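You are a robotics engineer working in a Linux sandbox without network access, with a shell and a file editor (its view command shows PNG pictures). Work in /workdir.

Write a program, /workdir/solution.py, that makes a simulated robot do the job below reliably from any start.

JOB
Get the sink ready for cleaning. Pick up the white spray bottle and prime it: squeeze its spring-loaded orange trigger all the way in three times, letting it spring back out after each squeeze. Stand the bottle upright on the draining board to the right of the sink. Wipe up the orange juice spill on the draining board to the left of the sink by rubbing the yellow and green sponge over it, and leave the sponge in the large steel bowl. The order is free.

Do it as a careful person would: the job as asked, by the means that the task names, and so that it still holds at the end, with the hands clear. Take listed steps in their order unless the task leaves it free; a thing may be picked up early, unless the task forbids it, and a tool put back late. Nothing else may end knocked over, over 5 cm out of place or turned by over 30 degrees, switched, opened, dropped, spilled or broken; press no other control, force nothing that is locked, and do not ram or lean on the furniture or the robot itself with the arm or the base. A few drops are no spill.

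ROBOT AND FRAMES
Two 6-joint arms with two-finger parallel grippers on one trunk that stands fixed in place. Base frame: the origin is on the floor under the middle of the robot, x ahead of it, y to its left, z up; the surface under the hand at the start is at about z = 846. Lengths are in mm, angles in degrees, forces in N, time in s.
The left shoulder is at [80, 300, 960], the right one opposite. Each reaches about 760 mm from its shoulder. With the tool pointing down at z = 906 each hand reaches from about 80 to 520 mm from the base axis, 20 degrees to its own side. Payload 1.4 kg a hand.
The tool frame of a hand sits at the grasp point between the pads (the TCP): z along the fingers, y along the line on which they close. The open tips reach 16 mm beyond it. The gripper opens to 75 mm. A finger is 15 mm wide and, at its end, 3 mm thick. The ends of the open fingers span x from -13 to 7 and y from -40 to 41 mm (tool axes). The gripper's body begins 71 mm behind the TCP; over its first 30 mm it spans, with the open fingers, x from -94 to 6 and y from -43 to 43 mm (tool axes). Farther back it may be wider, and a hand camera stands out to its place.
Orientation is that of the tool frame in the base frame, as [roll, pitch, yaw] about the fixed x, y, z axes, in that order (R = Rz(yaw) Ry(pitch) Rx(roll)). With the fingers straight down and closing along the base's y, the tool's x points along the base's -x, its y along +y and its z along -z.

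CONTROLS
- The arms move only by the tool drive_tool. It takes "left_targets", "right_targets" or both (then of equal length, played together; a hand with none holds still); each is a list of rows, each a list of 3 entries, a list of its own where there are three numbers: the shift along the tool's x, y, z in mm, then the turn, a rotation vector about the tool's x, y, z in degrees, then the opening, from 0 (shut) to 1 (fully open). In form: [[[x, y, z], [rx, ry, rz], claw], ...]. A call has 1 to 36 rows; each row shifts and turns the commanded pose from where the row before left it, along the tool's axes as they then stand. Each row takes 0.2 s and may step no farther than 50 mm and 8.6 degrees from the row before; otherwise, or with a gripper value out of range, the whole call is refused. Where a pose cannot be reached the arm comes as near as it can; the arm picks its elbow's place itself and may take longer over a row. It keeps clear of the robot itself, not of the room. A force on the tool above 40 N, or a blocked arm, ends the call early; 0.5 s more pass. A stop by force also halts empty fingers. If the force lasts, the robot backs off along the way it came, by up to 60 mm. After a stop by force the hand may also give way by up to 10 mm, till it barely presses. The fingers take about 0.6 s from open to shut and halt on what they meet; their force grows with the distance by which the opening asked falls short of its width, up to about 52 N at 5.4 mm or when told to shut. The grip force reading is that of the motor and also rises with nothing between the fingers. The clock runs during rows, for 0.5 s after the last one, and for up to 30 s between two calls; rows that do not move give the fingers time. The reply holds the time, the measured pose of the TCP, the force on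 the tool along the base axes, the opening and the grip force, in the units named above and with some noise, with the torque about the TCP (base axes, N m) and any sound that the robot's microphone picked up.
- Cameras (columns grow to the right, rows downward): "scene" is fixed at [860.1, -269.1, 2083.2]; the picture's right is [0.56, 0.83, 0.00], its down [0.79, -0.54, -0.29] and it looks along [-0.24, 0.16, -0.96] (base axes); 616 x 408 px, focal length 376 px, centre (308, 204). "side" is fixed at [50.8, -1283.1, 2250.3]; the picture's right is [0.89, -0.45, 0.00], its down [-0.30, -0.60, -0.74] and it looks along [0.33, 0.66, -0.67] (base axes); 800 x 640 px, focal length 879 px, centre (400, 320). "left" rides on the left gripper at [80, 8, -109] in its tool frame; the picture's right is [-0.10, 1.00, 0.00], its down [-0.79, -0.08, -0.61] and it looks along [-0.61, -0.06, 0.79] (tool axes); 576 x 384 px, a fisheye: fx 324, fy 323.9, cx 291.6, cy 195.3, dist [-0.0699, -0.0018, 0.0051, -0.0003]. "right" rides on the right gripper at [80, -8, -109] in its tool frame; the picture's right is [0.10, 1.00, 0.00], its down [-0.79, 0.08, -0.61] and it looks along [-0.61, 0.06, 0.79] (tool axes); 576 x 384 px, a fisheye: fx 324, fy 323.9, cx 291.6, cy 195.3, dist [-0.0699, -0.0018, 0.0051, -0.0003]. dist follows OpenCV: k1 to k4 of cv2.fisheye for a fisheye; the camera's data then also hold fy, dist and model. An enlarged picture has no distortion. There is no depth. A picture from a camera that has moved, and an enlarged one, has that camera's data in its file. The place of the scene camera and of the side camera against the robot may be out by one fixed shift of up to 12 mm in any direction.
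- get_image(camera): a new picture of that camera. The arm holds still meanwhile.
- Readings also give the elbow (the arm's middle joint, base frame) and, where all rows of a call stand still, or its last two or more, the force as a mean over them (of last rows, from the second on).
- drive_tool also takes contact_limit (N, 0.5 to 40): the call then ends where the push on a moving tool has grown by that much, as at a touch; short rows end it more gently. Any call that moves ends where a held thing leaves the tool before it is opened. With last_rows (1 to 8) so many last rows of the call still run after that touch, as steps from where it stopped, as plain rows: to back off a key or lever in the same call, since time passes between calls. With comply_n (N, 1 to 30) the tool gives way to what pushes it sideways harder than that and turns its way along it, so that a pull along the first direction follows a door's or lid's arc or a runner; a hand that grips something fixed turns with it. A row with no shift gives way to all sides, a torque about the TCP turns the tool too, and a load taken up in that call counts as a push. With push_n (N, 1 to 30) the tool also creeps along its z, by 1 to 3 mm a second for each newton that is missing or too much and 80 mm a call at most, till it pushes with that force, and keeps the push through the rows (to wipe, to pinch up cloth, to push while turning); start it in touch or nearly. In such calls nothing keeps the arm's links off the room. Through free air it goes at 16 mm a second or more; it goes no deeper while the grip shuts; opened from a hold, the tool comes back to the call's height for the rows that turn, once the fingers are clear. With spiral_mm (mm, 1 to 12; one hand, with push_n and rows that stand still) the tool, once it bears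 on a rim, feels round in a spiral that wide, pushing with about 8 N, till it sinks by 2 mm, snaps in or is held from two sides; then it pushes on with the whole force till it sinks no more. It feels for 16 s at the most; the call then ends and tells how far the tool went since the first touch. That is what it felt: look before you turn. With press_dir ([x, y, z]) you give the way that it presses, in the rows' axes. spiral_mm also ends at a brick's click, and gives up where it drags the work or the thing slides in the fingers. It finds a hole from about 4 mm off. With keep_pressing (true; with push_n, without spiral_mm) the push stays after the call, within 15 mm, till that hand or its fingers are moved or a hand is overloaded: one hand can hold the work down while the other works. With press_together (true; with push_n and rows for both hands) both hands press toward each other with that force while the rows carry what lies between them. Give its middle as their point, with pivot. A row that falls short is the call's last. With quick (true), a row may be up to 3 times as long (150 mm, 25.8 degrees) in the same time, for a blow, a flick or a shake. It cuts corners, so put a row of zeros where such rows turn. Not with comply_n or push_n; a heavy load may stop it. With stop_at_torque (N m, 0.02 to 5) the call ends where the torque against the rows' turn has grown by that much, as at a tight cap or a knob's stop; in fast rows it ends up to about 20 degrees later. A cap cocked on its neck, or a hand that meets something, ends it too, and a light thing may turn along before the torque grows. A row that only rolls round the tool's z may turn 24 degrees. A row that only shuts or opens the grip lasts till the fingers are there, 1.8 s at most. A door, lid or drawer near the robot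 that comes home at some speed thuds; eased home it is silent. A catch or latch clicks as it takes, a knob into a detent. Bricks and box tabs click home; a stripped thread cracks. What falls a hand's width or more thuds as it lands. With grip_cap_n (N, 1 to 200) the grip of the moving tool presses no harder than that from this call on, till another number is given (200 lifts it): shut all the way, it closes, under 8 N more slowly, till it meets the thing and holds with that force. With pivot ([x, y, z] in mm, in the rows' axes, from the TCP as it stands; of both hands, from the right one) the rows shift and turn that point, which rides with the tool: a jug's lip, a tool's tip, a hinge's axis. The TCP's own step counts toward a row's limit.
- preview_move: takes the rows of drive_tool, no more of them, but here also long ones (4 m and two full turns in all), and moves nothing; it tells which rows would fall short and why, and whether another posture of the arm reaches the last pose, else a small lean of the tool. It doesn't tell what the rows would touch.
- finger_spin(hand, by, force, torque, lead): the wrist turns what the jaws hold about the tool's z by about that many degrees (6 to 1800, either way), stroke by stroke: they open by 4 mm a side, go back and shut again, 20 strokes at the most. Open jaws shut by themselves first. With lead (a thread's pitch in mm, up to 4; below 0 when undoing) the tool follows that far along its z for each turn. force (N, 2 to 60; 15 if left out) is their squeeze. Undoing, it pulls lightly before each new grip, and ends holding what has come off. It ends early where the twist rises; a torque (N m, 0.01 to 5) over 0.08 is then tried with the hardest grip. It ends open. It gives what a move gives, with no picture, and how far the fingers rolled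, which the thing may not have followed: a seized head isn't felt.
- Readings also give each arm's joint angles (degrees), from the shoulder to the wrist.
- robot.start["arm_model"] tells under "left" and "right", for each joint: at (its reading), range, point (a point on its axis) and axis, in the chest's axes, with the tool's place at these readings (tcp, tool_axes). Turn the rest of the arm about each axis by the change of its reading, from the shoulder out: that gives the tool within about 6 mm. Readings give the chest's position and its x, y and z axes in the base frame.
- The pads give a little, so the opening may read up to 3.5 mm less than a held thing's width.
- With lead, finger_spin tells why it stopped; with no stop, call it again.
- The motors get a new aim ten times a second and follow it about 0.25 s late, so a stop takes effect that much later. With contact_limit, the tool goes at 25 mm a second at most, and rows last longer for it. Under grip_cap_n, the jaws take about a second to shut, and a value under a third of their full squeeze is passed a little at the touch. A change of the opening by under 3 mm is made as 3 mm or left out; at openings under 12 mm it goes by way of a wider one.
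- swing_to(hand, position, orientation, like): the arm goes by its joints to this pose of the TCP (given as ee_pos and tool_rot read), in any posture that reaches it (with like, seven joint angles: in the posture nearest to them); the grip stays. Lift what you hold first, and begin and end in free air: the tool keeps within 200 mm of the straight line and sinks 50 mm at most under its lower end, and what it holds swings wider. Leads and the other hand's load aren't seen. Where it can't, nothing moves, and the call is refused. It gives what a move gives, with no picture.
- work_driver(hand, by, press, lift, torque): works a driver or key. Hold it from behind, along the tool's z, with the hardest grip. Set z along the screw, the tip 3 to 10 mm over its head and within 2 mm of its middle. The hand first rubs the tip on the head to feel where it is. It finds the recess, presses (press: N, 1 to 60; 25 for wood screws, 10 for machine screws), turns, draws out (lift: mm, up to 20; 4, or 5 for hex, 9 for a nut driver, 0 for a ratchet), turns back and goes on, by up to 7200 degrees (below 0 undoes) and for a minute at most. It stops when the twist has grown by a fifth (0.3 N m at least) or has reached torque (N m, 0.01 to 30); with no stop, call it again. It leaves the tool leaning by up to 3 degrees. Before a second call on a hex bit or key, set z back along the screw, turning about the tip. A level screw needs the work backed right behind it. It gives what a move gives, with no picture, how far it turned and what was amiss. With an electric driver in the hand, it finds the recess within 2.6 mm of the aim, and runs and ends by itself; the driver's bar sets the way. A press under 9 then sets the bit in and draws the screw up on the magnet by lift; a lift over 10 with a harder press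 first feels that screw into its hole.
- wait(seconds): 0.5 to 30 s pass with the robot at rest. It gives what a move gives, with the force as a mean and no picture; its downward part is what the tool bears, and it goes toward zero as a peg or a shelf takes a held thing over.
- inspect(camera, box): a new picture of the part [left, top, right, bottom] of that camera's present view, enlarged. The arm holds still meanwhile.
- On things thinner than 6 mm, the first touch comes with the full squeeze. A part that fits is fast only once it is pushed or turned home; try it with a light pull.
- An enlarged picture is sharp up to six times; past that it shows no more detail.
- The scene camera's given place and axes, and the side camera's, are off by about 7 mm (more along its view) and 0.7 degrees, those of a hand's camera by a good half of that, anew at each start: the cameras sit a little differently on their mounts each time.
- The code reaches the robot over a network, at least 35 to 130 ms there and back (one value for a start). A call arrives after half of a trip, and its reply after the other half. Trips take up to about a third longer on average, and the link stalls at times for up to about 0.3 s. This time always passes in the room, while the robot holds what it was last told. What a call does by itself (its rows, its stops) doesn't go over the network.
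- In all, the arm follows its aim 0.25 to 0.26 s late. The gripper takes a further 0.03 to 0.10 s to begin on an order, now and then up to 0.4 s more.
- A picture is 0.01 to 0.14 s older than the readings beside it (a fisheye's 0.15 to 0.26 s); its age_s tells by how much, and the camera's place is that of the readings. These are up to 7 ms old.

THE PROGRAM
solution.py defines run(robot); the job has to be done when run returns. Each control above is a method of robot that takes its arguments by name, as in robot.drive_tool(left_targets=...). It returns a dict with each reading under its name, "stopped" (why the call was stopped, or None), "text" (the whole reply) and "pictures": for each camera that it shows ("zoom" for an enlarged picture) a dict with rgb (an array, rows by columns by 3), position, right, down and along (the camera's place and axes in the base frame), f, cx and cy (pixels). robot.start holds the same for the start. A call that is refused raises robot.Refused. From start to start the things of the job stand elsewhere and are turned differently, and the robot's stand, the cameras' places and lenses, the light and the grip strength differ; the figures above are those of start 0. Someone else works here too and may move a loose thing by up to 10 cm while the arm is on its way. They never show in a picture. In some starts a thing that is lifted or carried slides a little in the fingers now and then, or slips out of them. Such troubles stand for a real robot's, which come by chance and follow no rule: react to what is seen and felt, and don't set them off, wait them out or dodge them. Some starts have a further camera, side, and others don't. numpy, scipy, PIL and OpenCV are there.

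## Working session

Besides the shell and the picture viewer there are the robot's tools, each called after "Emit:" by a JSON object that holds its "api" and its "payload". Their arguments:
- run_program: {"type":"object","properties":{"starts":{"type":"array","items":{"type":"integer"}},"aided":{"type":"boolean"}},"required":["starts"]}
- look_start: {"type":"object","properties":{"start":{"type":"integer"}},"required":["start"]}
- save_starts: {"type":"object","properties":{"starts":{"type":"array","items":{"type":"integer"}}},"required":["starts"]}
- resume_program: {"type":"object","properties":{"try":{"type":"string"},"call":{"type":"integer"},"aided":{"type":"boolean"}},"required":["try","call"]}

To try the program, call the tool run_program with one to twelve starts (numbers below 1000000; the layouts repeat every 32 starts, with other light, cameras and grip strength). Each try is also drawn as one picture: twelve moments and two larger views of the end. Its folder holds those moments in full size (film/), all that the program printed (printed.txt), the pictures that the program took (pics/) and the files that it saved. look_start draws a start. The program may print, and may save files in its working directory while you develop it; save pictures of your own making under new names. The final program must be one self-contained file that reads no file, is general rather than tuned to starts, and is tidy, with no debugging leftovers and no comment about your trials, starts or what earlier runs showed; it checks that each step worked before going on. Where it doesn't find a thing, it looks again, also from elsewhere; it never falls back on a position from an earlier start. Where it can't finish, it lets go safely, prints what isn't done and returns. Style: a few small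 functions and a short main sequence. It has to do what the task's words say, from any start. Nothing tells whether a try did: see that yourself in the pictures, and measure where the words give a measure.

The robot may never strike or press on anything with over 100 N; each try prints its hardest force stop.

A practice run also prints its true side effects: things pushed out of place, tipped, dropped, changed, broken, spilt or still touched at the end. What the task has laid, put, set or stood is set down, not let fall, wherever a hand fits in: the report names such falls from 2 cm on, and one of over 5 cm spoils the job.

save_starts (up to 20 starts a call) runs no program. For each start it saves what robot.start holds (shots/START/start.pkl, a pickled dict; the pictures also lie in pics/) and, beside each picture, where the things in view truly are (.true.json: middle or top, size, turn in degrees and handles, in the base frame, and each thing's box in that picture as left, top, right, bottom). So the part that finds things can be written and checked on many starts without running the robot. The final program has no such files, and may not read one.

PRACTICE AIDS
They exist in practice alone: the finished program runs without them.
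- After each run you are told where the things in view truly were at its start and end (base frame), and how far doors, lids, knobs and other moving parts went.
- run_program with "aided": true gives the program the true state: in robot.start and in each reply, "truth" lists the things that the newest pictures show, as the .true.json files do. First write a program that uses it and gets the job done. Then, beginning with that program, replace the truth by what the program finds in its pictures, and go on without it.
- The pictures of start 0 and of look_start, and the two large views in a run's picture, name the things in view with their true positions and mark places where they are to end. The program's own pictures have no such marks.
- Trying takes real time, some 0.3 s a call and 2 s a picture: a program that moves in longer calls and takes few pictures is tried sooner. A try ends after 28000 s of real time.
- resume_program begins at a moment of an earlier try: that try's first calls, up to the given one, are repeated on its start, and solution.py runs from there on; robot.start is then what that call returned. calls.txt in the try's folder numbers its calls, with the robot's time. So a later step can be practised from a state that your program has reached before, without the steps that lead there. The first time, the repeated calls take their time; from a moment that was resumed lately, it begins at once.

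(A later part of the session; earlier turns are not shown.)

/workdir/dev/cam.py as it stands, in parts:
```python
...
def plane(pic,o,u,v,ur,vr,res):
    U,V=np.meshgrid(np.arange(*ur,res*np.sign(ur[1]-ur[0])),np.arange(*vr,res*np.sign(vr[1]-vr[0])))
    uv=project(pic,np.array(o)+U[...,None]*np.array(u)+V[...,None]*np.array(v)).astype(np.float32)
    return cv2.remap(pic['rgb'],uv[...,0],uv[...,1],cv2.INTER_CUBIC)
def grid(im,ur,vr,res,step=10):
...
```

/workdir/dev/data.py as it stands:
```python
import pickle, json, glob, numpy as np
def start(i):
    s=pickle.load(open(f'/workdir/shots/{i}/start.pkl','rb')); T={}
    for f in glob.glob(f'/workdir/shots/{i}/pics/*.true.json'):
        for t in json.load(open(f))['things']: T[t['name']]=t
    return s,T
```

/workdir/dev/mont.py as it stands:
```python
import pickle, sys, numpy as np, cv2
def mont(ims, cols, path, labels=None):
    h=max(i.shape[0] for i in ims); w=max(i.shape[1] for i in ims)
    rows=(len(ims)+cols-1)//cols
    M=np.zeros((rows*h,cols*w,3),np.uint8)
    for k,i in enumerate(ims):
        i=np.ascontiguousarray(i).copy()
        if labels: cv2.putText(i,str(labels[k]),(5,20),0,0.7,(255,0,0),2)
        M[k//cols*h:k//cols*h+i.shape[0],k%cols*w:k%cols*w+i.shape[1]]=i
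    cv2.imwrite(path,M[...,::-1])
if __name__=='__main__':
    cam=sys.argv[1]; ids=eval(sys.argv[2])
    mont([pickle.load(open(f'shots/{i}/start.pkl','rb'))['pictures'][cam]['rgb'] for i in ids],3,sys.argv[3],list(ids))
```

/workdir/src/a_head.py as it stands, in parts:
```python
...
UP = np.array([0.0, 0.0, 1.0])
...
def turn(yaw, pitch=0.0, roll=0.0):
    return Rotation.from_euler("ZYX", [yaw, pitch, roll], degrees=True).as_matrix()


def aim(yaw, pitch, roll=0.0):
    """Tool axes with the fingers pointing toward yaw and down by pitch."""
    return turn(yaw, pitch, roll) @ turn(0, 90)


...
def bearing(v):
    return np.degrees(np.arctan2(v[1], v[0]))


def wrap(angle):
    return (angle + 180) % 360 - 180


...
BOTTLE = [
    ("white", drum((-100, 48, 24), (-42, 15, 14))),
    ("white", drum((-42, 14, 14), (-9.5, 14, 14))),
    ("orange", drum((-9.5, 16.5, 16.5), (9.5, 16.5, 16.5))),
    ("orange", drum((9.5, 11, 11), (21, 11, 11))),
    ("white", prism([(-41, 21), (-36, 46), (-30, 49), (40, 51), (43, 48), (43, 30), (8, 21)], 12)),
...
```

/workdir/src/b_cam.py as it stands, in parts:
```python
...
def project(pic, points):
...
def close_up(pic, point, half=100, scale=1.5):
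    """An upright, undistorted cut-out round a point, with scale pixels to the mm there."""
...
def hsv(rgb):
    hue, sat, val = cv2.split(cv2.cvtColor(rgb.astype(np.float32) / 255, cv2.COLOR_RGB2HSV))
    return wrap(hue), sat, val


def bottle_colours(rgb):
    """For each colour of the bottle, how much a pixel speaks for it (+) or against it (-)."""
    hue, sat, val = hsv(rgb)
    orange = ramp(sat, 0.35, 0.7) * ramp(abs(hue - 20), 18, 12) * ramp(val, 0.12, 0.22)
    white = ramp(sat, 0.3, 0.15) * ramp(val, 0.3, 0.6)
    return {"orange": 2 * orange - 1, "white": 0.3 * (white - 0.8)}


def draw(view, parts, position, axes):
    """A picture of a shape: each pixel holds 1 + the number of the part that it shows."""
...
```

View /workdir/dev/m.png

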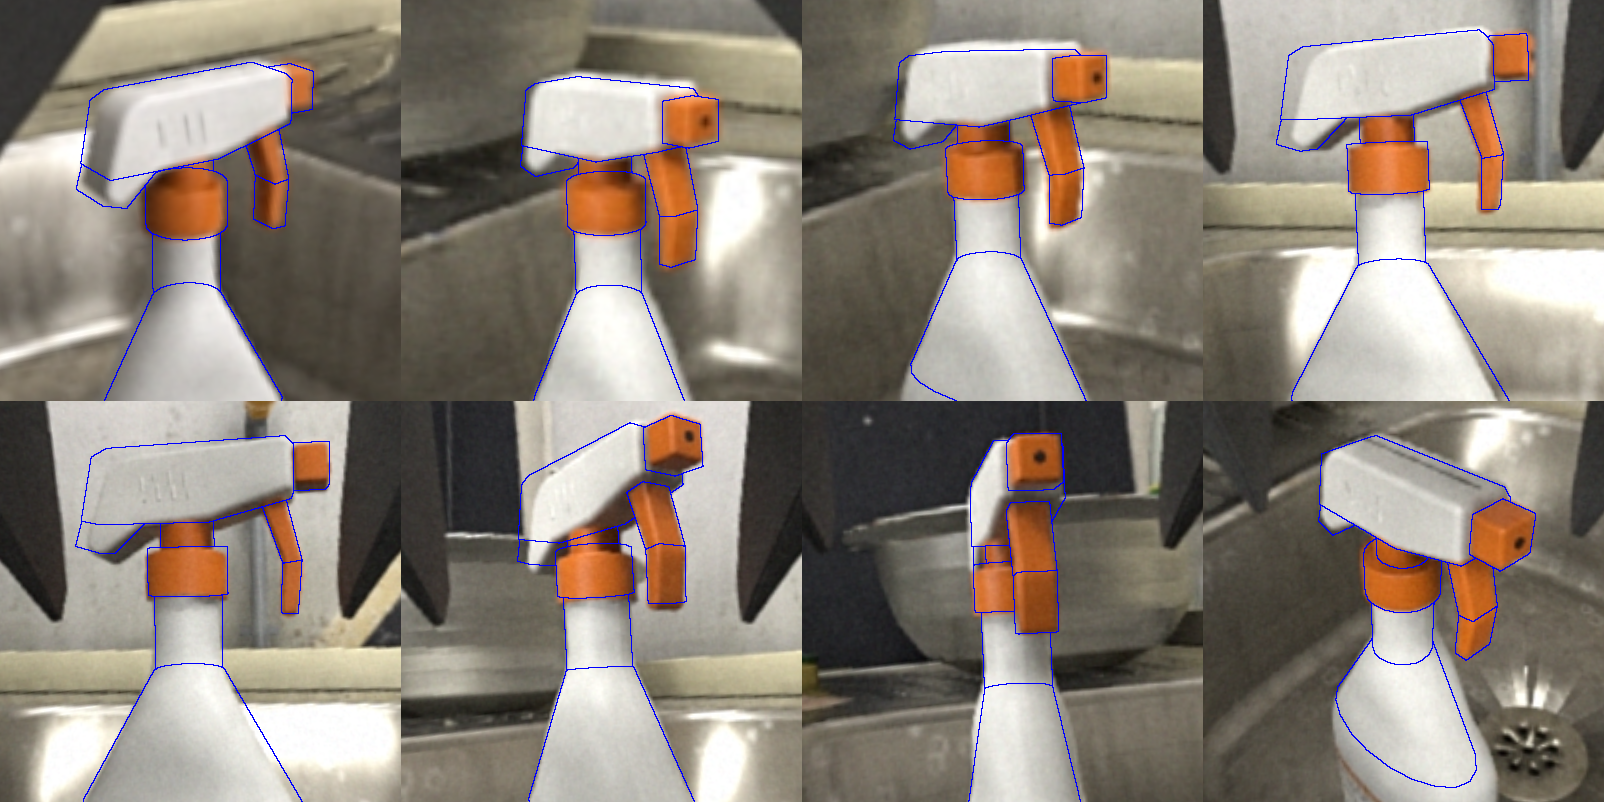

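```bash
cd /workdir; cat > src/c_fit.py <<'E'


def agreement(view, parts, colours, position, axes):
    """The area (mm2) on which a shape and the picture agree, less that on which they differ."""
    canvas = draw(view, parts, position, axes)
    total = 0.0
    for name, votes in colours.items():
        table = np.zeros(256, np.uint8)
        table[1:len(parts) + 1] = [colour == name for colour, _ in parts]
        total += cv2.sumElems(cv2.copyTo(votes, cv2.LUT(canvas, table)))[0]
    return total / view["scale"] ** 2


def descend(cost, size, steps, tries):
    best = np.zeros(size)
    for step in steps:
        simplex = np.vstack([best, best + step * np.eye(size)])
        found = minimize(cost, best, method="Nelder-Mead",
                         options=dict(initial_simplex=simplex, maxfev=tries, xatol=0.1, fatol=1e9))
        best = found.x
    return best


def fit_shape(view, parts, colours, position, axes, steps=(8, 3, 1.5), tries=250):
    """Shift, turn and lean a shape till it matches the picture."""
    shifts = np.array([view["right"], view["down"], 3 * view["along"]])
    level = np.cross(UP, view["right"])

    def pose(v):
        return position + v[:3] @ shifts, Rotation.from_rotvec(v[4] * level, degrees=True).as_matrix() @ axes @ turn(2 * v[3])

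    def cost(v):
        return 0.3 * v[4] ** 2 - agreement(view, parts, colours, *pose(v))

    best = descend(cost, 5, steps, tries)
    return -cost(best), *pose(best)
E
cat > src/d_hand.py <<'E'


# ---------------------------------------------------------------- the arms

def slack(side, position, axes):
    """How far a pose is from the arm's limits (mm of reach or degrees); below 0 it is out of reach."""
    wrist = position - axes @ [43.6, 0, 166.5] - [60, 300 if side == "left" else -300, 960]
    x, y, z = (turn(bearing(wrist)).T @ axes).T
    link = np.arctan2(-z[2], z[0])
    across = -np.array([np.sin(link), 0, np.cos(link)])
    out, up = np.hypot(*wrist[:2]) - 20 - 74 * np.cos(link), wrist[2] + 74 * np.sin(link)
    upper, fore, span = 264.0, 252.3, np.hypot(out, up)
    shoulder = np.arctan2(up, out) + np.arccos(np.clip((upper**2 + span**2 - fore**2) / (2 * upper * span), -1, 1))
    elbow = np.pi - np.arccos(np.clip((upper**2 + fore**2 - span**2) / (2 * upper * fore), -1, 1))
    pitch, yaw, roll, elbow = np.degrees([link + shoulder - elbow, np.arcsin(z[1]), np.arctan2(across @ y, across @ x), elbow])
    return min(upper + fore - span, 88 - abs(pitch - 13.8), 75 - abs(yaw), 118 - abs(roll), 150 - elbow)


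class Hand:
    def __init__(self, robot, side):
        self.robot, self.side, self.claw = robot, side, 1.0
        self.read(robot.start)

    def read(self, reply):
        self.position = np.array(reply[self.side + "_ee_pos"], float)
        self.axes = turn(*reply[self.side + "_tool_rot"][::-1])
        self.width = reply[self.side + "_gripper_width"]
        self.force = np.array(reply[self.side + "_ft_force"], float)
        self.reply = reply

    def drive(self, rows, **options):
        """Play rows; tells why they were cut short, if they were."""
        for first in range(0, len(rows), 36):
            self.read(self.robot.drive_tool(**{self.side + "_targets": rows[first:first + 36]}, **options))
            if self.reply["stopped"]:
                return self.reply["stopped"]
        return None

    def go(self, *poses, step=35.0, **options):
        """Straight lines through poses, each a position and tool axes."""
        position, axes, rows = self.position, self.axes, []
        for goal, goal_axes in poses:
            swing = Rotation.from_matrix(axes.T @ goal_axes).as_rotvec(degrees=True)
            count = int(max(np.linalg.norm(goal - position) / step, np.linalg.norm(swing) / (step / 5))) + 1
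            for _ in range(count):
                rows.append([((goal - position) @ axes / count).tolist(), (swing / count).tolist(), self.claw])
                axes = axes @ Rotation.from_rotvec(swing / count, degrees=True).as_matrix()
            position = goal
        return self.drive(rows + [self.still()], **options)

    def still(self):
        return [[0, 0, 0], [0, 0, 0], self.claw]

    def shift(self, by, **options):
        return self.go((self.position + by, self.axes), **options)

    def settle(self, position, axes, within=2.0, step=20.0):
        """Go to a pose and work off what the joints' friction leaves."""
        for _ in range(4):
            self.go((position, axes), step=step)
            if np.linalg.norm(self.position - position) < within:
                break

    def grip(self, claw, force=200):
        self.claw = claw
        self.drive([self.still()] * 2, grip_cap_n=force)
        return self.width

    def look(self):
        pic = self.robot.get_image(camera=self.side)["pictures"][self.side]
        pic["seen"] = np.ones(pic["rgb"].shape[:2], np.float32)
        return pic
E
cat > dev/dbg.py <<'E'

# ---- development logging
import pickle
np.set_printoptions(precision=1,suppress=True,linewidth=170)
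LOG=[]
def note(tag,**k):
    LOG.append((tag,k)); pickle.dump(LOG,open('log.pkl','wb'))
_drive=Hand.drive
def _d(self,rows,**o):
    s=_drive(self,rows,**o); r=self.reply
    print(f"  {self.side[0]} t{r['time']:.1f} n{len(rows)} p{self.position} e{Rotation.from_matrix(self.axes@turn(0,-90)).as_euler('ZYX',degrees=True)} w{self.width} g{r[self.side+'_gripper_force']} f{self.force}",o or '',s or '',[k+str(r[k]) for k in r if 'sound' in k or 'hear' in k] or '')
    return s
Hand.drive=_d
def truth(r): return {t['name']:t for t in r['truth']}
def overlay(view,parts,P,A):
    c=draw(view,parts,P,A); im=view['rgb'].copy(); im[cv2.morphologyEx(c,cv2.MORPH_GRADIENT,np.ones((2,2)))>0]=[0,0,255]; return im
E
cat > dev/e3.py <<'E'
def refit(hand,p,yaw,tag):
    pic=hand.look(); view=close_up(pic,p,80,2.5); maps=bottle_colours(view['rgb'])
    o=maps['orange']>0; m=np.isin(draw(view,BOTTLE,p,turn(yaw)),[3,4,7,8,9])
    d=(np.array(ndimage.center_of_mass(o))-ndimage.center_of_mass(m))/2.5
    s,P,A=fit_shape(view,BOTTLE,maps,p+d[1]*view['right']+d[0]*view['down'],turn(yaw))
    print(tag,'fit',round(s),P,bearing(A[:,0]).round(1),A[:,2]*57,'in tool',(P-hand.position)@hand.axes)
    note(tag,pic=pic,im=overlay(view,BOTTLE,P,A),P=P,A=A,hp=hand.position,ha=hand.axes)
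    return P,A
def zoom(robot,p,tag,h=60):
    for cam in('side','scene'):
        if cam in robot.start['pictures']:
            pic=robot.start['pictures'][cam]; u,v=project(pic,p); k=h*pic['f']/879*1800/np.linalg.norm(p-pic['position'])
            r=robot.inspect(camera=cam,box=[int(u-k),int(v-k),int(u+k),int(v+k)]); note(tag,im=r['pictures']['zoom']['rgb'])
def run(robot):
    L=Hand(robot,'left'); R=Hand(robot,'right'); T=truth(robot.start)
    P=np.array(T['spray bottle']['centre'])+[0,0,85]; yaw=wrap(T['spray bottle']['yaw']+180)
    board=np.array(T['right draining board']['top'])
    L.shift([-70,0,30]); L.go((np.array([330,300,1020]),aim(0,60)))
    R.go((R.position+[-20,0,60],R.axes),(np.array([350,-250,1030]),aim(20,45)))
    A=turn(yaw)
    for back in (90,40,0):
        G=A@aim(0,40); g=P+A@[0,0,36]
        print('slack',slack('right',g,G))
        R.settle(g-back*G[:,2],G,within=4)
        P,A=refit(R,P,bearing(A[:,0]),'R%d'%back)
    R.grip(0); refit(R,P,bearing(A[:,0]),'shut')
    print(R.robot.wait(seconds=1)['right_mean force'])
    p0,R0=R.position,R.axes
    R.shift(UP*50,step=15); print(R.robot.wait(seconds=1)['right_mean force'])
    A=turn(38); G=aim(38,40); g=np.array([board[0]-70,board[1]+385,1055])
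    R.go((g,G),step=20); P=g-[0,0,36]
    P,A=refit(R,P,38,'held')
    print(truth(robot.wait(seconds=.5)).get('spray bottle'))
    for back in (110,50,0):
        G=A@aim(-90,5); g=P+A@[15,5,-8]
        print('slack',slack('left',g,G))
        L.settle(g-back*G[:,2],G,within=4 if back>60 else 2)
        P,A=refit(L,P,bearing(A[:,0]),'L%d'%back)
    zoom(robot,P,'pinch')
    for cap in (3,6,10,15,25):
        L.grip(0,cap); r=robot.get_image(camera='left'); print(cap,truth(r).get('spray bottle trigger',{}).get('now'))
        if cap==25: refit(L,P,bearing(A[:,0]),'squeezed')
        L.grip(1);  r=robot.get_image(camera='left'); print(truth(r).get('spray bottle trigger',{}).get('now'))
    refit(L,P,bearing(A[:,0]),'after')
    L.shift(-L.axes[:,2]*100,step=20); L.go((np.array([330,300,1020]),aim(0,60)))
    R.read(L.reply)
    up=np.array([R.position[0],R.position[1],1140]); over=np.array([board[0]-110,board[1]+20,1140])
    G=aim(10,40); print('slack',slack('right',up,R.axes),slack('right',over,G))
    R.go((up,R.axes),(over,G),step=20)
    R.shift(-UP*70,step=10,contact_limit=8)
    zoom(robot,R.position-UP*130,'down',90)
    R.grip(1); R.shift(-R.axes[:,2]*100,step=20)
    zoom(robot,R.position-UP*130,'end',110)
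E
cat > dev/ims.py <<'E'
import sys,pickle,glob,cv2; sys.path.insert(0,'/workdir/dev')
from mont import mont
d=sorted(glob.glob('/workdir/runs/*'))[-1] if sys.argv[1]=='last' else sorted(glob.glob('/workdir/runs/'+sys.argv[1]))[-1]
L=[(t,k) for t,k in pickle.load(open(d+'/log.pkl','rb')) if 'im' in k]
if len(sys.argv)>2 and sys.argv[2]: L=[L[i] for i in eval(sys.argv[2],{'n':len(L)})]
S=int(sys.argv[3]) if len(sys.argv)>3 else 300
ims=[cv2.resize(k['im'],None,fx=S/max(k['im'].shape),fy=S/max(k['im'].shape),interpolation=cv2.INTER_AREA) for t,k in L]
mont(ims,min(len(ims),1500//S),'/workdir/dev/m.png',[t for t,k in L]); print(d,len(L))
E
cat src/a_head.py src/b_cam.py src/c_fit.py src/d_hand.py dev/dbg.py dev/e3.py > solution.py
```

```text
(no output)
```

Emit:
{"api": "run_program", "payload": {"starts": [10], "aided": true}}

```text
start 10: the program ran to its end; ended at 82 s after 63 calls; force stops 0; side effects: spray tipped; spray was dropped, not set down; sponge was laid on the spill, not wiped over it; picture: runs/005_start10/film.png
truly, at the start (base frame, mm): spray bottle middle [583.0, -5.0, 832.0], turned -139.0 degrees; spray bottle trigger middle [611.0, 18.0, 922.0], turned to -0.0 degrees (shut 0.0, open 20.0); right draining board top [605.0, -385.0, 846.0], turned -90.0 degrees; sponge middle [398.0, 461.0, 863.0]; large steel bowl middle [675.0, 421.0, 919.0], turned -90.0 degrees; black cupboard door middle [321.0, 281.0, 473.0], turned to 0.0 degrees (shut 0.0, open 92.0); white cupboard door middle [321.0, -261.0, 473.0], turned to 0.0 degrees (shut 0.0, open 110.0); stop cock middle [203.0, 602.0, 1160.0], turned to 90.0 degrees (shut 0.0, open 90.0)
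truly, at the end (base frame, mm): spray bottle middle [624.0, -80.0, 724.0], turned -78.0 degrees; spray bottle trigger middle [704.0, -25.0, 722.0], turned to -0.0 degrees (shut 0.0, open 20.0); right draining board top [605.0, -385.0, 846.0], turned -90.0 degrees; sponge middle [398.0, 461.0, 863.0]; large steel bowl middle [675.0, 421.0, 919.0], turned -90.0 degrees; stop cock middle [203.0, 602.0, 1160.0], turned to 90.0 degrees (shut 0.0, open 90.0); tap lever middle [865.0, -12.0, 1234.0], turned to 0.0 degrees (shut 0.0, open 90.0)
truly, parts that move: spray bottle trigger turns from 0 (shut) to 20 (open) degrees: -0 at the start, -0 to -0 on the way, -0 at the end; black cupboard door turns from 0 (shut) to 92 (open) degrees: 0 at the start, 0 to 0 on the way, 0 at the end; white cupboard door turns from 0 (shut) to 110 (open) degrees: 0 at the start, 0 to 0 on the way, 0 at the end; stop cock turns from 0 (shut) to 90 (open) degrees: 90 at the start, 90 to 90 on the way, 90 at the end; tap lever turns from 0 (shut) to 90 (open) degrees: 0 at the start, 0 to 0 on the way, 0 at the end
5.4 993.4] e[-42.9   6.6  -4. ] w75.0 g0.1 f[-4.2  4.9  0.2]   
  l t40.7 n2 p[512.5  -7.2 994.2] e[-42.9   7.4  -4.1] w75.0 g0.0 f[-5.8  4.4  0.4]   
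  l t41.7 n2 p[513.9  -8.  994.3] e[-42.7   6.7  -3.9] w75.0 g0.1 f[-7.1  5.9 -0.8]   
  l t42.6 n2 p[515.6  -8.3 995.1] e[-42.6   6.6  -3.8] w75.0 g0.0 f[-7.1  5.   0. ]   
L0 fit -381 [ 538.1  -48.5 1015.4] 57.5 [ 4.7  3.9 56.7] in tool [-24.1 -16.   41.2]
  l t47.9 n2 p[512.4 -14.3 997.9] e[-44.2   5.9  -3.8] w32.6 g4.9 f[-5.5  1.8  1.4] {'grip_cap_n': 3}  
3 -0.0
  l t49.2 n2 p[521.   -2.5 995.9] e[-41.9   6.3  -4.1] w74.8 g0.1 f[-4.7  5.9 -0.7] {'grip_cap_n': 200}  
-0.0
  l t53.5 n2 p[513.5 -14.3 998.4] e[-44.2   5.8  -4.1] w32.4 g5.4 f[-4.3  4.   0.2] {'grip_cap_n': 6}  
6 -0.0
  l t54.7 n2 p[520.1  -4.8 996.7] e[-41.9   6.2  -3.7] w74.8 g0.1 f[-4.5  4.5 -0.4] {'grip_cap_n': 200}  
-0.0
  l t58.5 n2 p[514.  -14.  998.8] e[-44.    5.7  -3.9] w32.2 g7.2 f[-6.1  2.9 -0.4] {'grip_cap_n': 10}  
10 -0.0
  l t59.7 n2 p[520.2  -5.6 996.2] e[-41.9   6.3  -3.5] w74.8 g0.1 f[-4.2  4.   0.3] {'grip_cap_n': 200}  
-0.0
  l t63.9 n2 p[514.2 -14.3 998.1] e[-43.9   5.7  -3.9] w32.0 g15.1 f[-5.7  2.6  1. ] {'grip_cap_n': 15}  
15 -0.0
  l t65.1 n2 p[519.1  -6.3 993.9] e[-42.2   6.9  -4.3] w75.0 g0.1 f[-2.1  3.6  0.6] {'grip_cap_n': 200}  
-0.0
  l t68.1 n2 p[514.6 -13.7 997.5] e[-43.9   6.   -3.4] w32.0 g24.0 f[-4.2  2.4 -0.3] {'grip_cap_n': 25}  
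25 -0.0
squeezed fit 0 [ 35004.4 -33540.1  36011.3] 84.3 [ 0.  0. 57.] in tool [-39755.1  -2643.4  44182.4]
  l t70.3 n2 p[521.3  -3.5 993.8] e[-41.5   6.8  -3.6] w74.9 g0.1 f[-3.   3.8  0. ] {'grip_cap_n': 200}  
-0.0
after fit -682 [ 545.9  -49.5 1029.2] 63.4 [ 4.3  3.5 56.7] in tool [-39.8 -20.7  44.3]
  l t73.0 n7 p[ 449.7   54.9 1009.6] e[-41.3   4.9  -3.4] w75.0 g0.1 f[ 3.2 -1.6  0.7]   
  l t75.8 n11 p[ 329.9  299.5 1017.8] e[-1.9 59.3 -1.5] w75.0 g0.0 f[-2.  -1.  -2.2]   
slack -25.797185328674686 33.352933471634074
  r t77.3 n26 p[ 516.7  -12.  1115.3] e[37.6 43.2 -0.2] w23.9 g49.7 f[-1.4 -0.9 -7.9]   
  r t78.3 n9 p[ 505.4  -19.4 1071.2] e[38.7 52.3  1.2] w23.9 g50.0 f[ 0.1 -0.5 -6.3] {'contact_limit': 8} stopped in row 1 (right hand): the force on the tool changed by as much as was asked; the commanded pose now lies on the row's line, as far along as the tool got 
  r t79.8 n2 p[ 517.   -12.6 1110.6] e[37.6 43.8 -0.3] w75.0 g0.0 f[2.8 1.4 1.4] {'grip_cap_n': 200}  ['heardthud']
  r t81.6 n6 p[ 462.3  -54.2 1175. ] e[37.5 43.8 -0.1] w75.0 g0.2 f[ 0.7  1.2 -1.8]
```

```bash
cd /workdir; head -42 runs/005_start10/printed.txt | cut -c1-230; python3 dev/ims.py last
```

```text
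  l t1.7 n4 p[330.5 303.2 913.9] e[59.  89.4 59. ] w75.0 g0.0 f[ 3.5  0.4 -0.2]   
  l t3.4 n6 p[ 325.1  300.7 1022.3] e[ 0.3 60.2  0.2] w75.0 g0.0 f[ 0.6 -0.3  2. ]   
  r t6.1 n10 p[ 349.2 -252.3 1031.7] e[19.3 45.3  0. ] w75.0 g0.0 f[ 2.4 -1.3  0.5]   
slack 51.86295950281419
  r t9.6 n15 p[ 530.5  -48.8 1012.1] e[40.8 39.2 -0.3] w75.0 g0.1 f[-5.3 -2.2 -1.9]   
R90 fit -133 [597.5  10.1 907.6] 39.2 [ 1.2 -1.3 57. ] in tool [ 24.6   1.  135.2]
slack 36.16944419096234
  r t13.3 n5 p[573.2  -9.  971.7] e[41.7 40.1  2.6] w75.0 g0.0 f[ 0.5 -0.9 -1.3]   
R40 fit 13 [589.8   6.6 913.5] 38.9 [ 1.3 -1.4 57. ] in tool [29.9 -0.7 54.9]
slack 42.01952852664823
  r t16.1 n3 p[589.1   4.3 948.9] e[40.7 40.6  2.5] w75.0 g0.2 f[-6.4 -4.  -0.7]   
R0 fit 173 [588.    6.6 915. ] 39.5 [ 1.2 -1.3 57. ] in tool [25.4  1.3 22.6]
  r t18.2 n2 p[589.1   4.6 949. ] e[40.4 40.5  2.3] w24.1 g49.9 f[-2.1 -1.6  0.6] {'grip_cap_n': 200}  
shut fit 181 [589.6   8.  914. ] 39.6 [ 0.5 -0.6 57. ] in tool [25.   1.3 24.7]
[-2.51, -1.69, 0.85]
  r t22.2 n5 p[579.2  -2.7 952.9] e[41.2 46.9  3.9] w23.9 g50.1 f[-6.6 -3.9 -9.6]   
[-6.86, -3.93, -8.93]
  r t25.8 n7 p[ 525.8   -3.5 1028.4] e[38.5 44.5  0.7] w23.9 g50.3 f[14.4  7.9 -1.8]   
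held fit 353 [525.2  -2.3 995.9] 38.9 [ 0.4 -0.5 57. ] in tool [23.   1.1 23. ]
{'name': 'spray bottle', 'centre': [513.0, -16.0, 908.0], 'size': [111.0, 58.0, 270.0], 'yaw': -140.0, 'tilt': 4, 'foot_top_z': [770.0, 1047.0]}
slack 45.35125058613771
  l t32.1 n20 p[466.3  98.8 997.4] e[-50.7   5.9  -0. ] w75.0 g0.1 f[-3.3  1.1 -0.1]   
L110 fit 427 [ 506.3  -23.  1006.9] 39.2 [-0.3 -0.2 57. ] in tool [-21.7 -46.2 118. ]
slack 45.228738120655315
  l t34.6 n5 p[ 483.    26.5 1007.1] e[-51.6   4.4   0.9] w75.0 g0.0 f[-2.3  2.1  0. ]   
  l t35.5 n2 p[ 484.6   27.9 1005.2] e[-50.9   4.7   0.6] w75.0 g0.0 f[0.9 1.5 0.7]   
  l t36.5 n2 p[ 485.    28.4 1004.9] e[-50.6   4.8   0.5] w75.0 g0.1 f[ 0.5 -0.2  0.8]   
  l t37.5 n2 p[ 483.7   28.7 1002.5] e[-50.6   5.    0.3] w75.0 g0.0 f[ 1.  -0.3  0.9]   
L50 fit -14 [ 509.8  -22.  1007. ] 47.8 [ 3.2  2.  56.9] in tool [ -9.4 -12.   55.2]
slack 45.748900661223374
  l t39.8 n4 p[509.3  -5.4 993.4] e[-42.9   6.6  -4. ] w75.0 g0.1 f[-4.2  4.9  0.2]   
  l t40.7 n2 p[512.5  -7.2 994.2] e[-42.9   7.4  -4.1] w75.0 g0.0 f[-5.8  4.4  0.4]   
  l t41.7 n2 p[513.9  -8.  994.3] e[-42.7   6.7  -3.9] w75.0 g0.1 f[-7.1  5.9 -0.8]   
  l t42.6 n2 p[515.6  -8.3 995.1] e[-42.6   6.6  -3.8] w75.0 g0.0 f[-7.1  5.   0. ]   
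L0 fit -381 [ 538.1  -48.5 1015.4] 57.5 [ 4.7  3.9 56.7] in tool [-24.1 -16.   41.2]
  l t47.9 n2 p[512.4 -14.3 997.9] e[-44.2   5.9  -3.8] w32.6 g4.9 f[-5.5  1.8  1.4] {'grip_cap_n': 3}  
3 -0.0
  l t49.2 n2 p[521.   -2.5 995.9] e[-41.9   6.3  -4.1] w74.8 g0.1 f[-4.7  5.9 -0.7] {'grip_cap_n': 200}  
-0.0
  l t53.5 n2 p[513.5 -14.3 998.4] e[-44.2   5.8  -4.1] w32.4 g5.4 f[-4.3  4.   0.2] {'grip_cap_n': 6}  
6 -0.0
  l t54.7 n2 p[520.1  -4.8 996.7] e[-41.9   6.2  -3.7] w74.8 g0.1 f[-4.5  4.5 -0.4] {'grip_cap_n': 200}  
/workdir/runs/005_start10 16
```

View /workdir/dev/m.png

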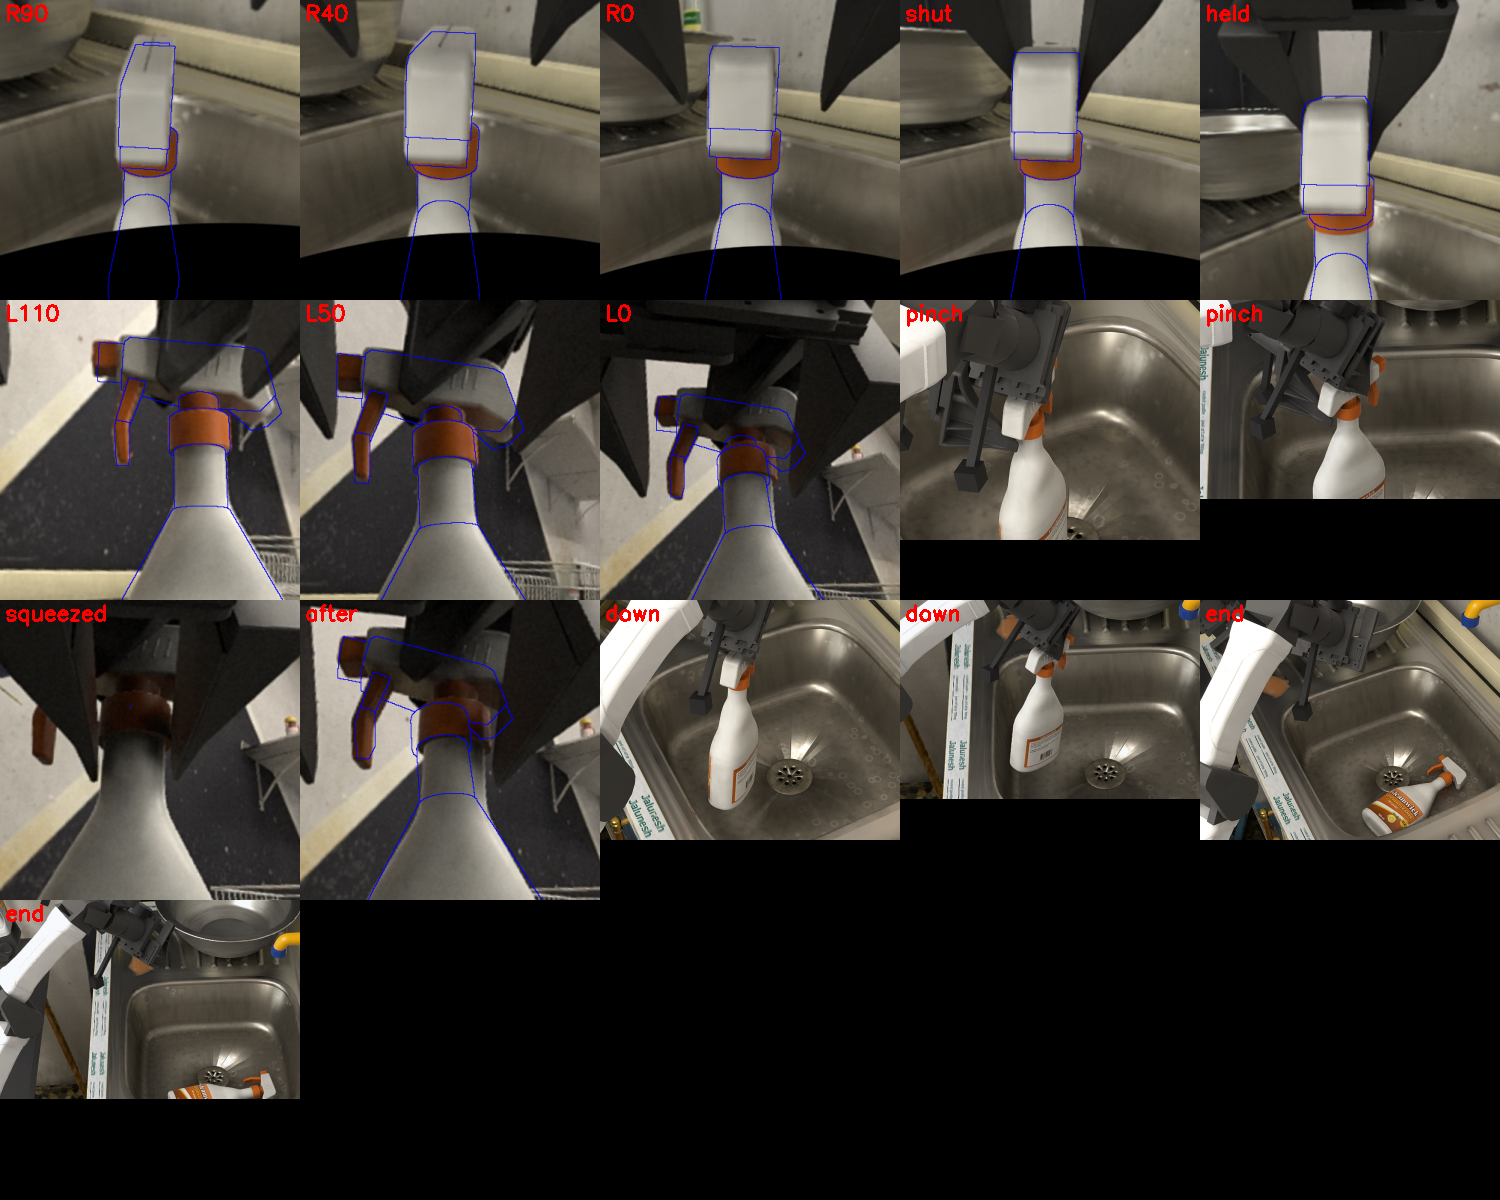

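```bash
cd /workdir; cat > dev/t.py <<'E'
import pickle,sys,time; sys.path.insert(0,'dev')
exec(open('src/a_head.py').read()+open('src/b_cam.py').read())
from mont import mont
L=[(t,k) for t,k in pickle.load(open('runs/005_start10/log.pkl','rb')) if 'pic' in k]
ims=[]
F=np.array([[7,0,16],[-5,0,16],[-17,0,0],[-37,0,-25],[-55,0,-40],[-94,0,-55],[7,0,-55],[7,0,16]],float)
for t,k in L:
    if t in('L50','L0','squeezed'):
        im=((k['pic']['rgb']/255.)**.6*255).astype(np.uint8); w=16 if t=='squeezed' else 37.5
        for s in(-1,1):
            P=np.vstack([np.linspace(a,b,8) for a,b in zip(F,F[1:])])+[0,s*w,0]
            for u,v in project(k['pic'],k['hp']+P@k['ha'].T): cv2.circle(im,(int(u),int(v)),1,(0,255,0),-1)
        ims.append(im[::-1,::-1])
        print(t,(k['pic']['position']-k['hp'])@k['ha'],k['pic']['age_s'])
mont(ims,3,'dev/m.png')
E
python3 dev/t.py && echo ok
```

```text
L50 [  80.00484814    8.03400743 -108.7334769 ] 0.247
L0 [  80.09938867    8.33084538 -108.79331298] 0.233
squeezed [  80.16747247    8.01420695 -108.89668886] 0.233
ok
```

View /workdir/dev/m.png

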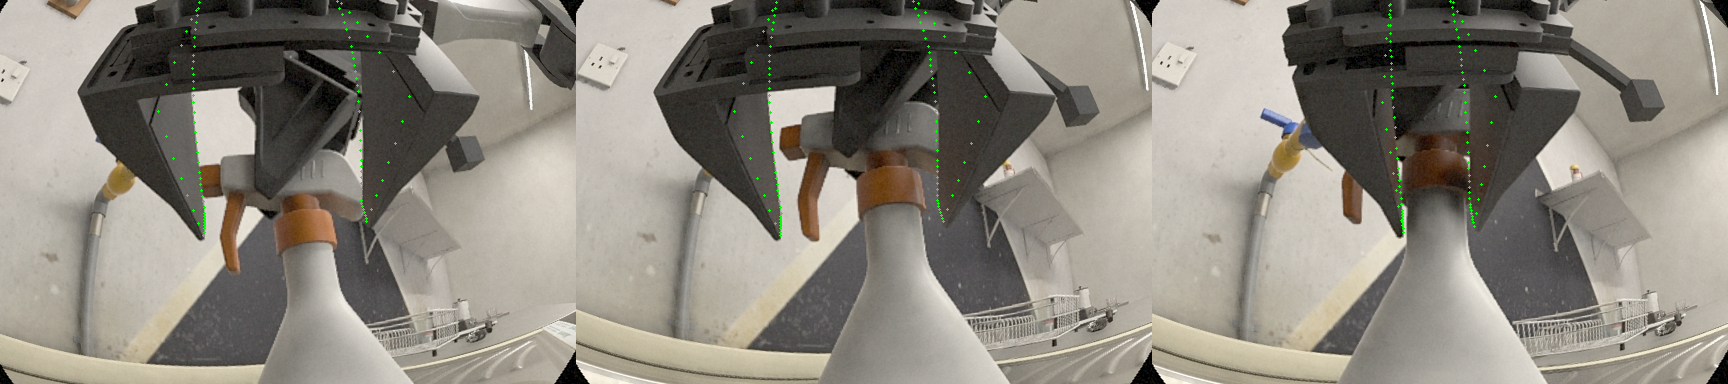

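```bash
cd /workdir; cat > dev/t.py <<'E'
import pickle,sys,time; sys.path.insert(0,'dev')
exec(open('src/a_head.py').read()+open('src/b_cam.py').read())
from mont import mont
from data import start
L=[(t,k) for t,k in pickle.load(open('runs/005_start10/log.pkl','rb')) if 'pic' in k]
src=[k['pic']['rgb'][::-1,::-1][60:300,140:440] for t,k in L if t in('R0','L0','squeezed')]+[start(i)[0]['pictures']['left']['rgb'][140:380,0:300] for i in (1,2)]
ims=[]
for f in (lambda h,s,v:None,lambda h,s,v:s*255,lambda h,s,v:np.clip(h*4,0,255)):
  for im in src:
    x=f(*hsv(cv2.GaussianBlur(im,(0,0),.7)))
    ims.append(im if x is None else cv2.applyColorMap(x.astype(np.uint8),cv2.COLORMAP_JET)[...,::-1])
mont(ims,5,'dev/m.png')
im=src[1]; print(im[150,95],im[130,170],im[105,165],im[85,75],im[130,240],im[200,120]); im=src[2]; print(im[140,60],im[110,145],im[85,145],im[120,190])
E
python3 dev/t.py && echo ok
```

```text
[95 55 37] [62 28  5] [22  4  0] [42 16  1] [27 19 16] [49 48 48]
[61 36 22] [35 14  3] [28 13  9] [28 18 14]
ok
```

View /workdir/dev/m.png

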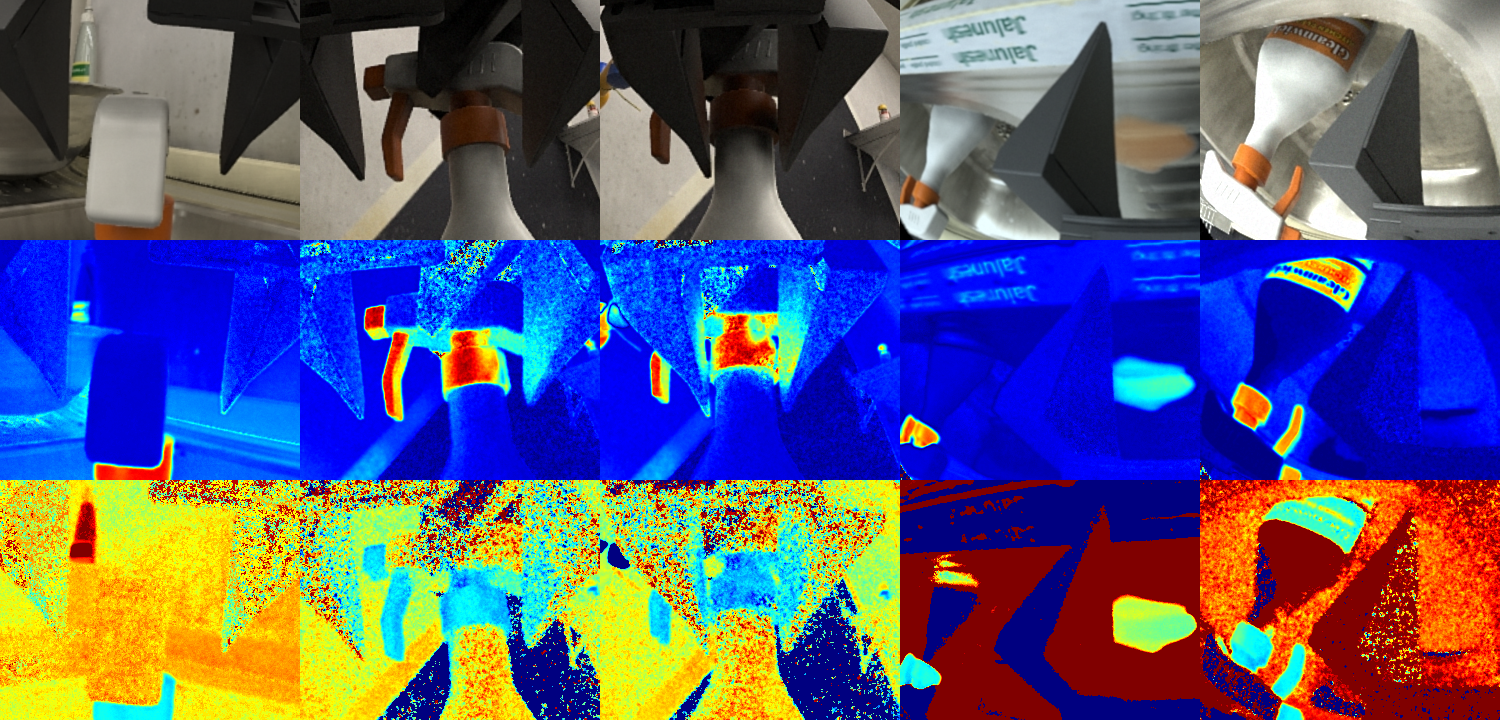

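Emit:
{"api": "save_starts", "payload": {"starts": [32,33,34,35,36,37,38,39,40,41,42,43,44,45,46,47,48,49,50,51]}}

```text
shots/32: start.pkl, pics/000_scene.true.json, pics/000_right.true.json, pics/000_left.true.json, pics/000_side.true.json
shots/33: start.pkl, pics/000_scene.true.json, pics/000_right.true.json, pics/000_left.true.json, pics/000_side.true.json
shots/34: start.pkl, pics/000_scene.true.json, pics/000_right.true.json, pics/000_left.true.json, pics/000_side.true.json
shots/35: start.pkl, pics/000_scene.true.json, pics/000_right.true.json, pics/000_left.true.json
shots/36: start.pkl, pics/000_scene.true.json, pics/000_right.true.json, pics/000_left.true.json, pics/000_side.true.json
shots/37: start.pkl, pics/000_scene.true.json, pics/000_right.true.json, pics/000_left.true.json, pics/000_side.true.json
shots/38: start.pkl, pics/000_scene.true.json, pics/000_right.true.json, pics/000_left.true.json, pics/000_side.true.json
shots/39: start.pkl, pics/000_scene.true.json, pics/000_right.true.json, pics/000_left.true.json, pics/000_side.true.json
shots/40: start.pkl, pics/000_scene.true.json, pics/000_right.true.json, pics/000_left.true.json, pics/000_side.true.json
shots/41: start.pkl, pics/000_scene.true.json, pics/000_right.true.json, pics/000_left.true.json, pics/000_side.true.json
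shots/42: start.pkl, pics/000_scene.true.json, pics/000_right.true.json, pics/000_left.true.json, pics/000_side.true.json
shots/43: start.pkl, pics/000_scene.true.json, pics/000_right.true.json, pics/000_left.true.json, pics/000_side.true.json
shots/44: start.pkl, pics/000_scene.true.json, pics/000_right.true.json, pics/000_left.true.json, pics/000_side.true.json
shots/45: start.pkl, pics/000_scene.true.json, pics/000_right.true.json, pics/000_left.true.json, pics/000_side.true.json
shots/46: start.pkl, pics/000_scene.true.json, pics/000_right.true.json, pics/000_left.true.json, pics/000_side.true.json
shots/47: start.pkl, pics/000_scene.true.json, pics/000_right.true.json, pics/000_left.true.json, pics/000_side.true.json
shots/48: start.pkl, pics/000_scene.true.json, pics/000_right.true.json, pics/000_left.true.json, pics/000_side.true.json
shots/49: start.pkl, pics/000_scene.true.json, pics/000_right.true.json, pics/000_left.true.json, pics/000_side.true.json
shots/50: start.pkl, pics/000_scene.true.json, pics/000_right.true.json, pics/000_left.true.json, pics/000_side.true.json
shots/51: start.pkl, pics/000_scene.true.json, pics/000_right.true.json, pics/000_left.true.json, pics/000_side.true.json
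```

```bash
cd /workdir; cat > dev/t.py <<'E'
import pickle,sys,time; sys.path.insert(0,'dev')
exec(open('src/a_head.py').read()+open('src/b_cam.py').read())
from mont import mont
from data import start
import cam
ims=[]
for side in('left','right'):
  for pl in range(3):
    acc=[]
    for i in range(31):
        s,T=start(i); pic=s['pictures'][side]; p=np.array(s[side+'_ee_pos']); R=turn(*s[side+'_tool_rot'][::-1])
        if pl==0: ur,vr=(-70,70),(30,-50); acc.append(cam.plane(pic,p+7*R[:,0],R[:,1],R[:,2],ur,vr,.2))
        else: ur,vr=(20,-50),(30,-50); acc.append(cam.plane(pic,p+(37.5 if pl==1 else -37.5)*R[:,1],R[:,0],R[:,2],ur,vr,.2))
    ims.append(cam.grid(np.median(acc,0).astype(np.uint8),ur,vr,.2,5))
cv2.imwrite('dev/m.png',np.vstack([np.hstack(ims[:3]),np.hstack(ims[3:])])[...,::-1])
E
python3 dev/t.py && echo ok
```

```text
ok
```

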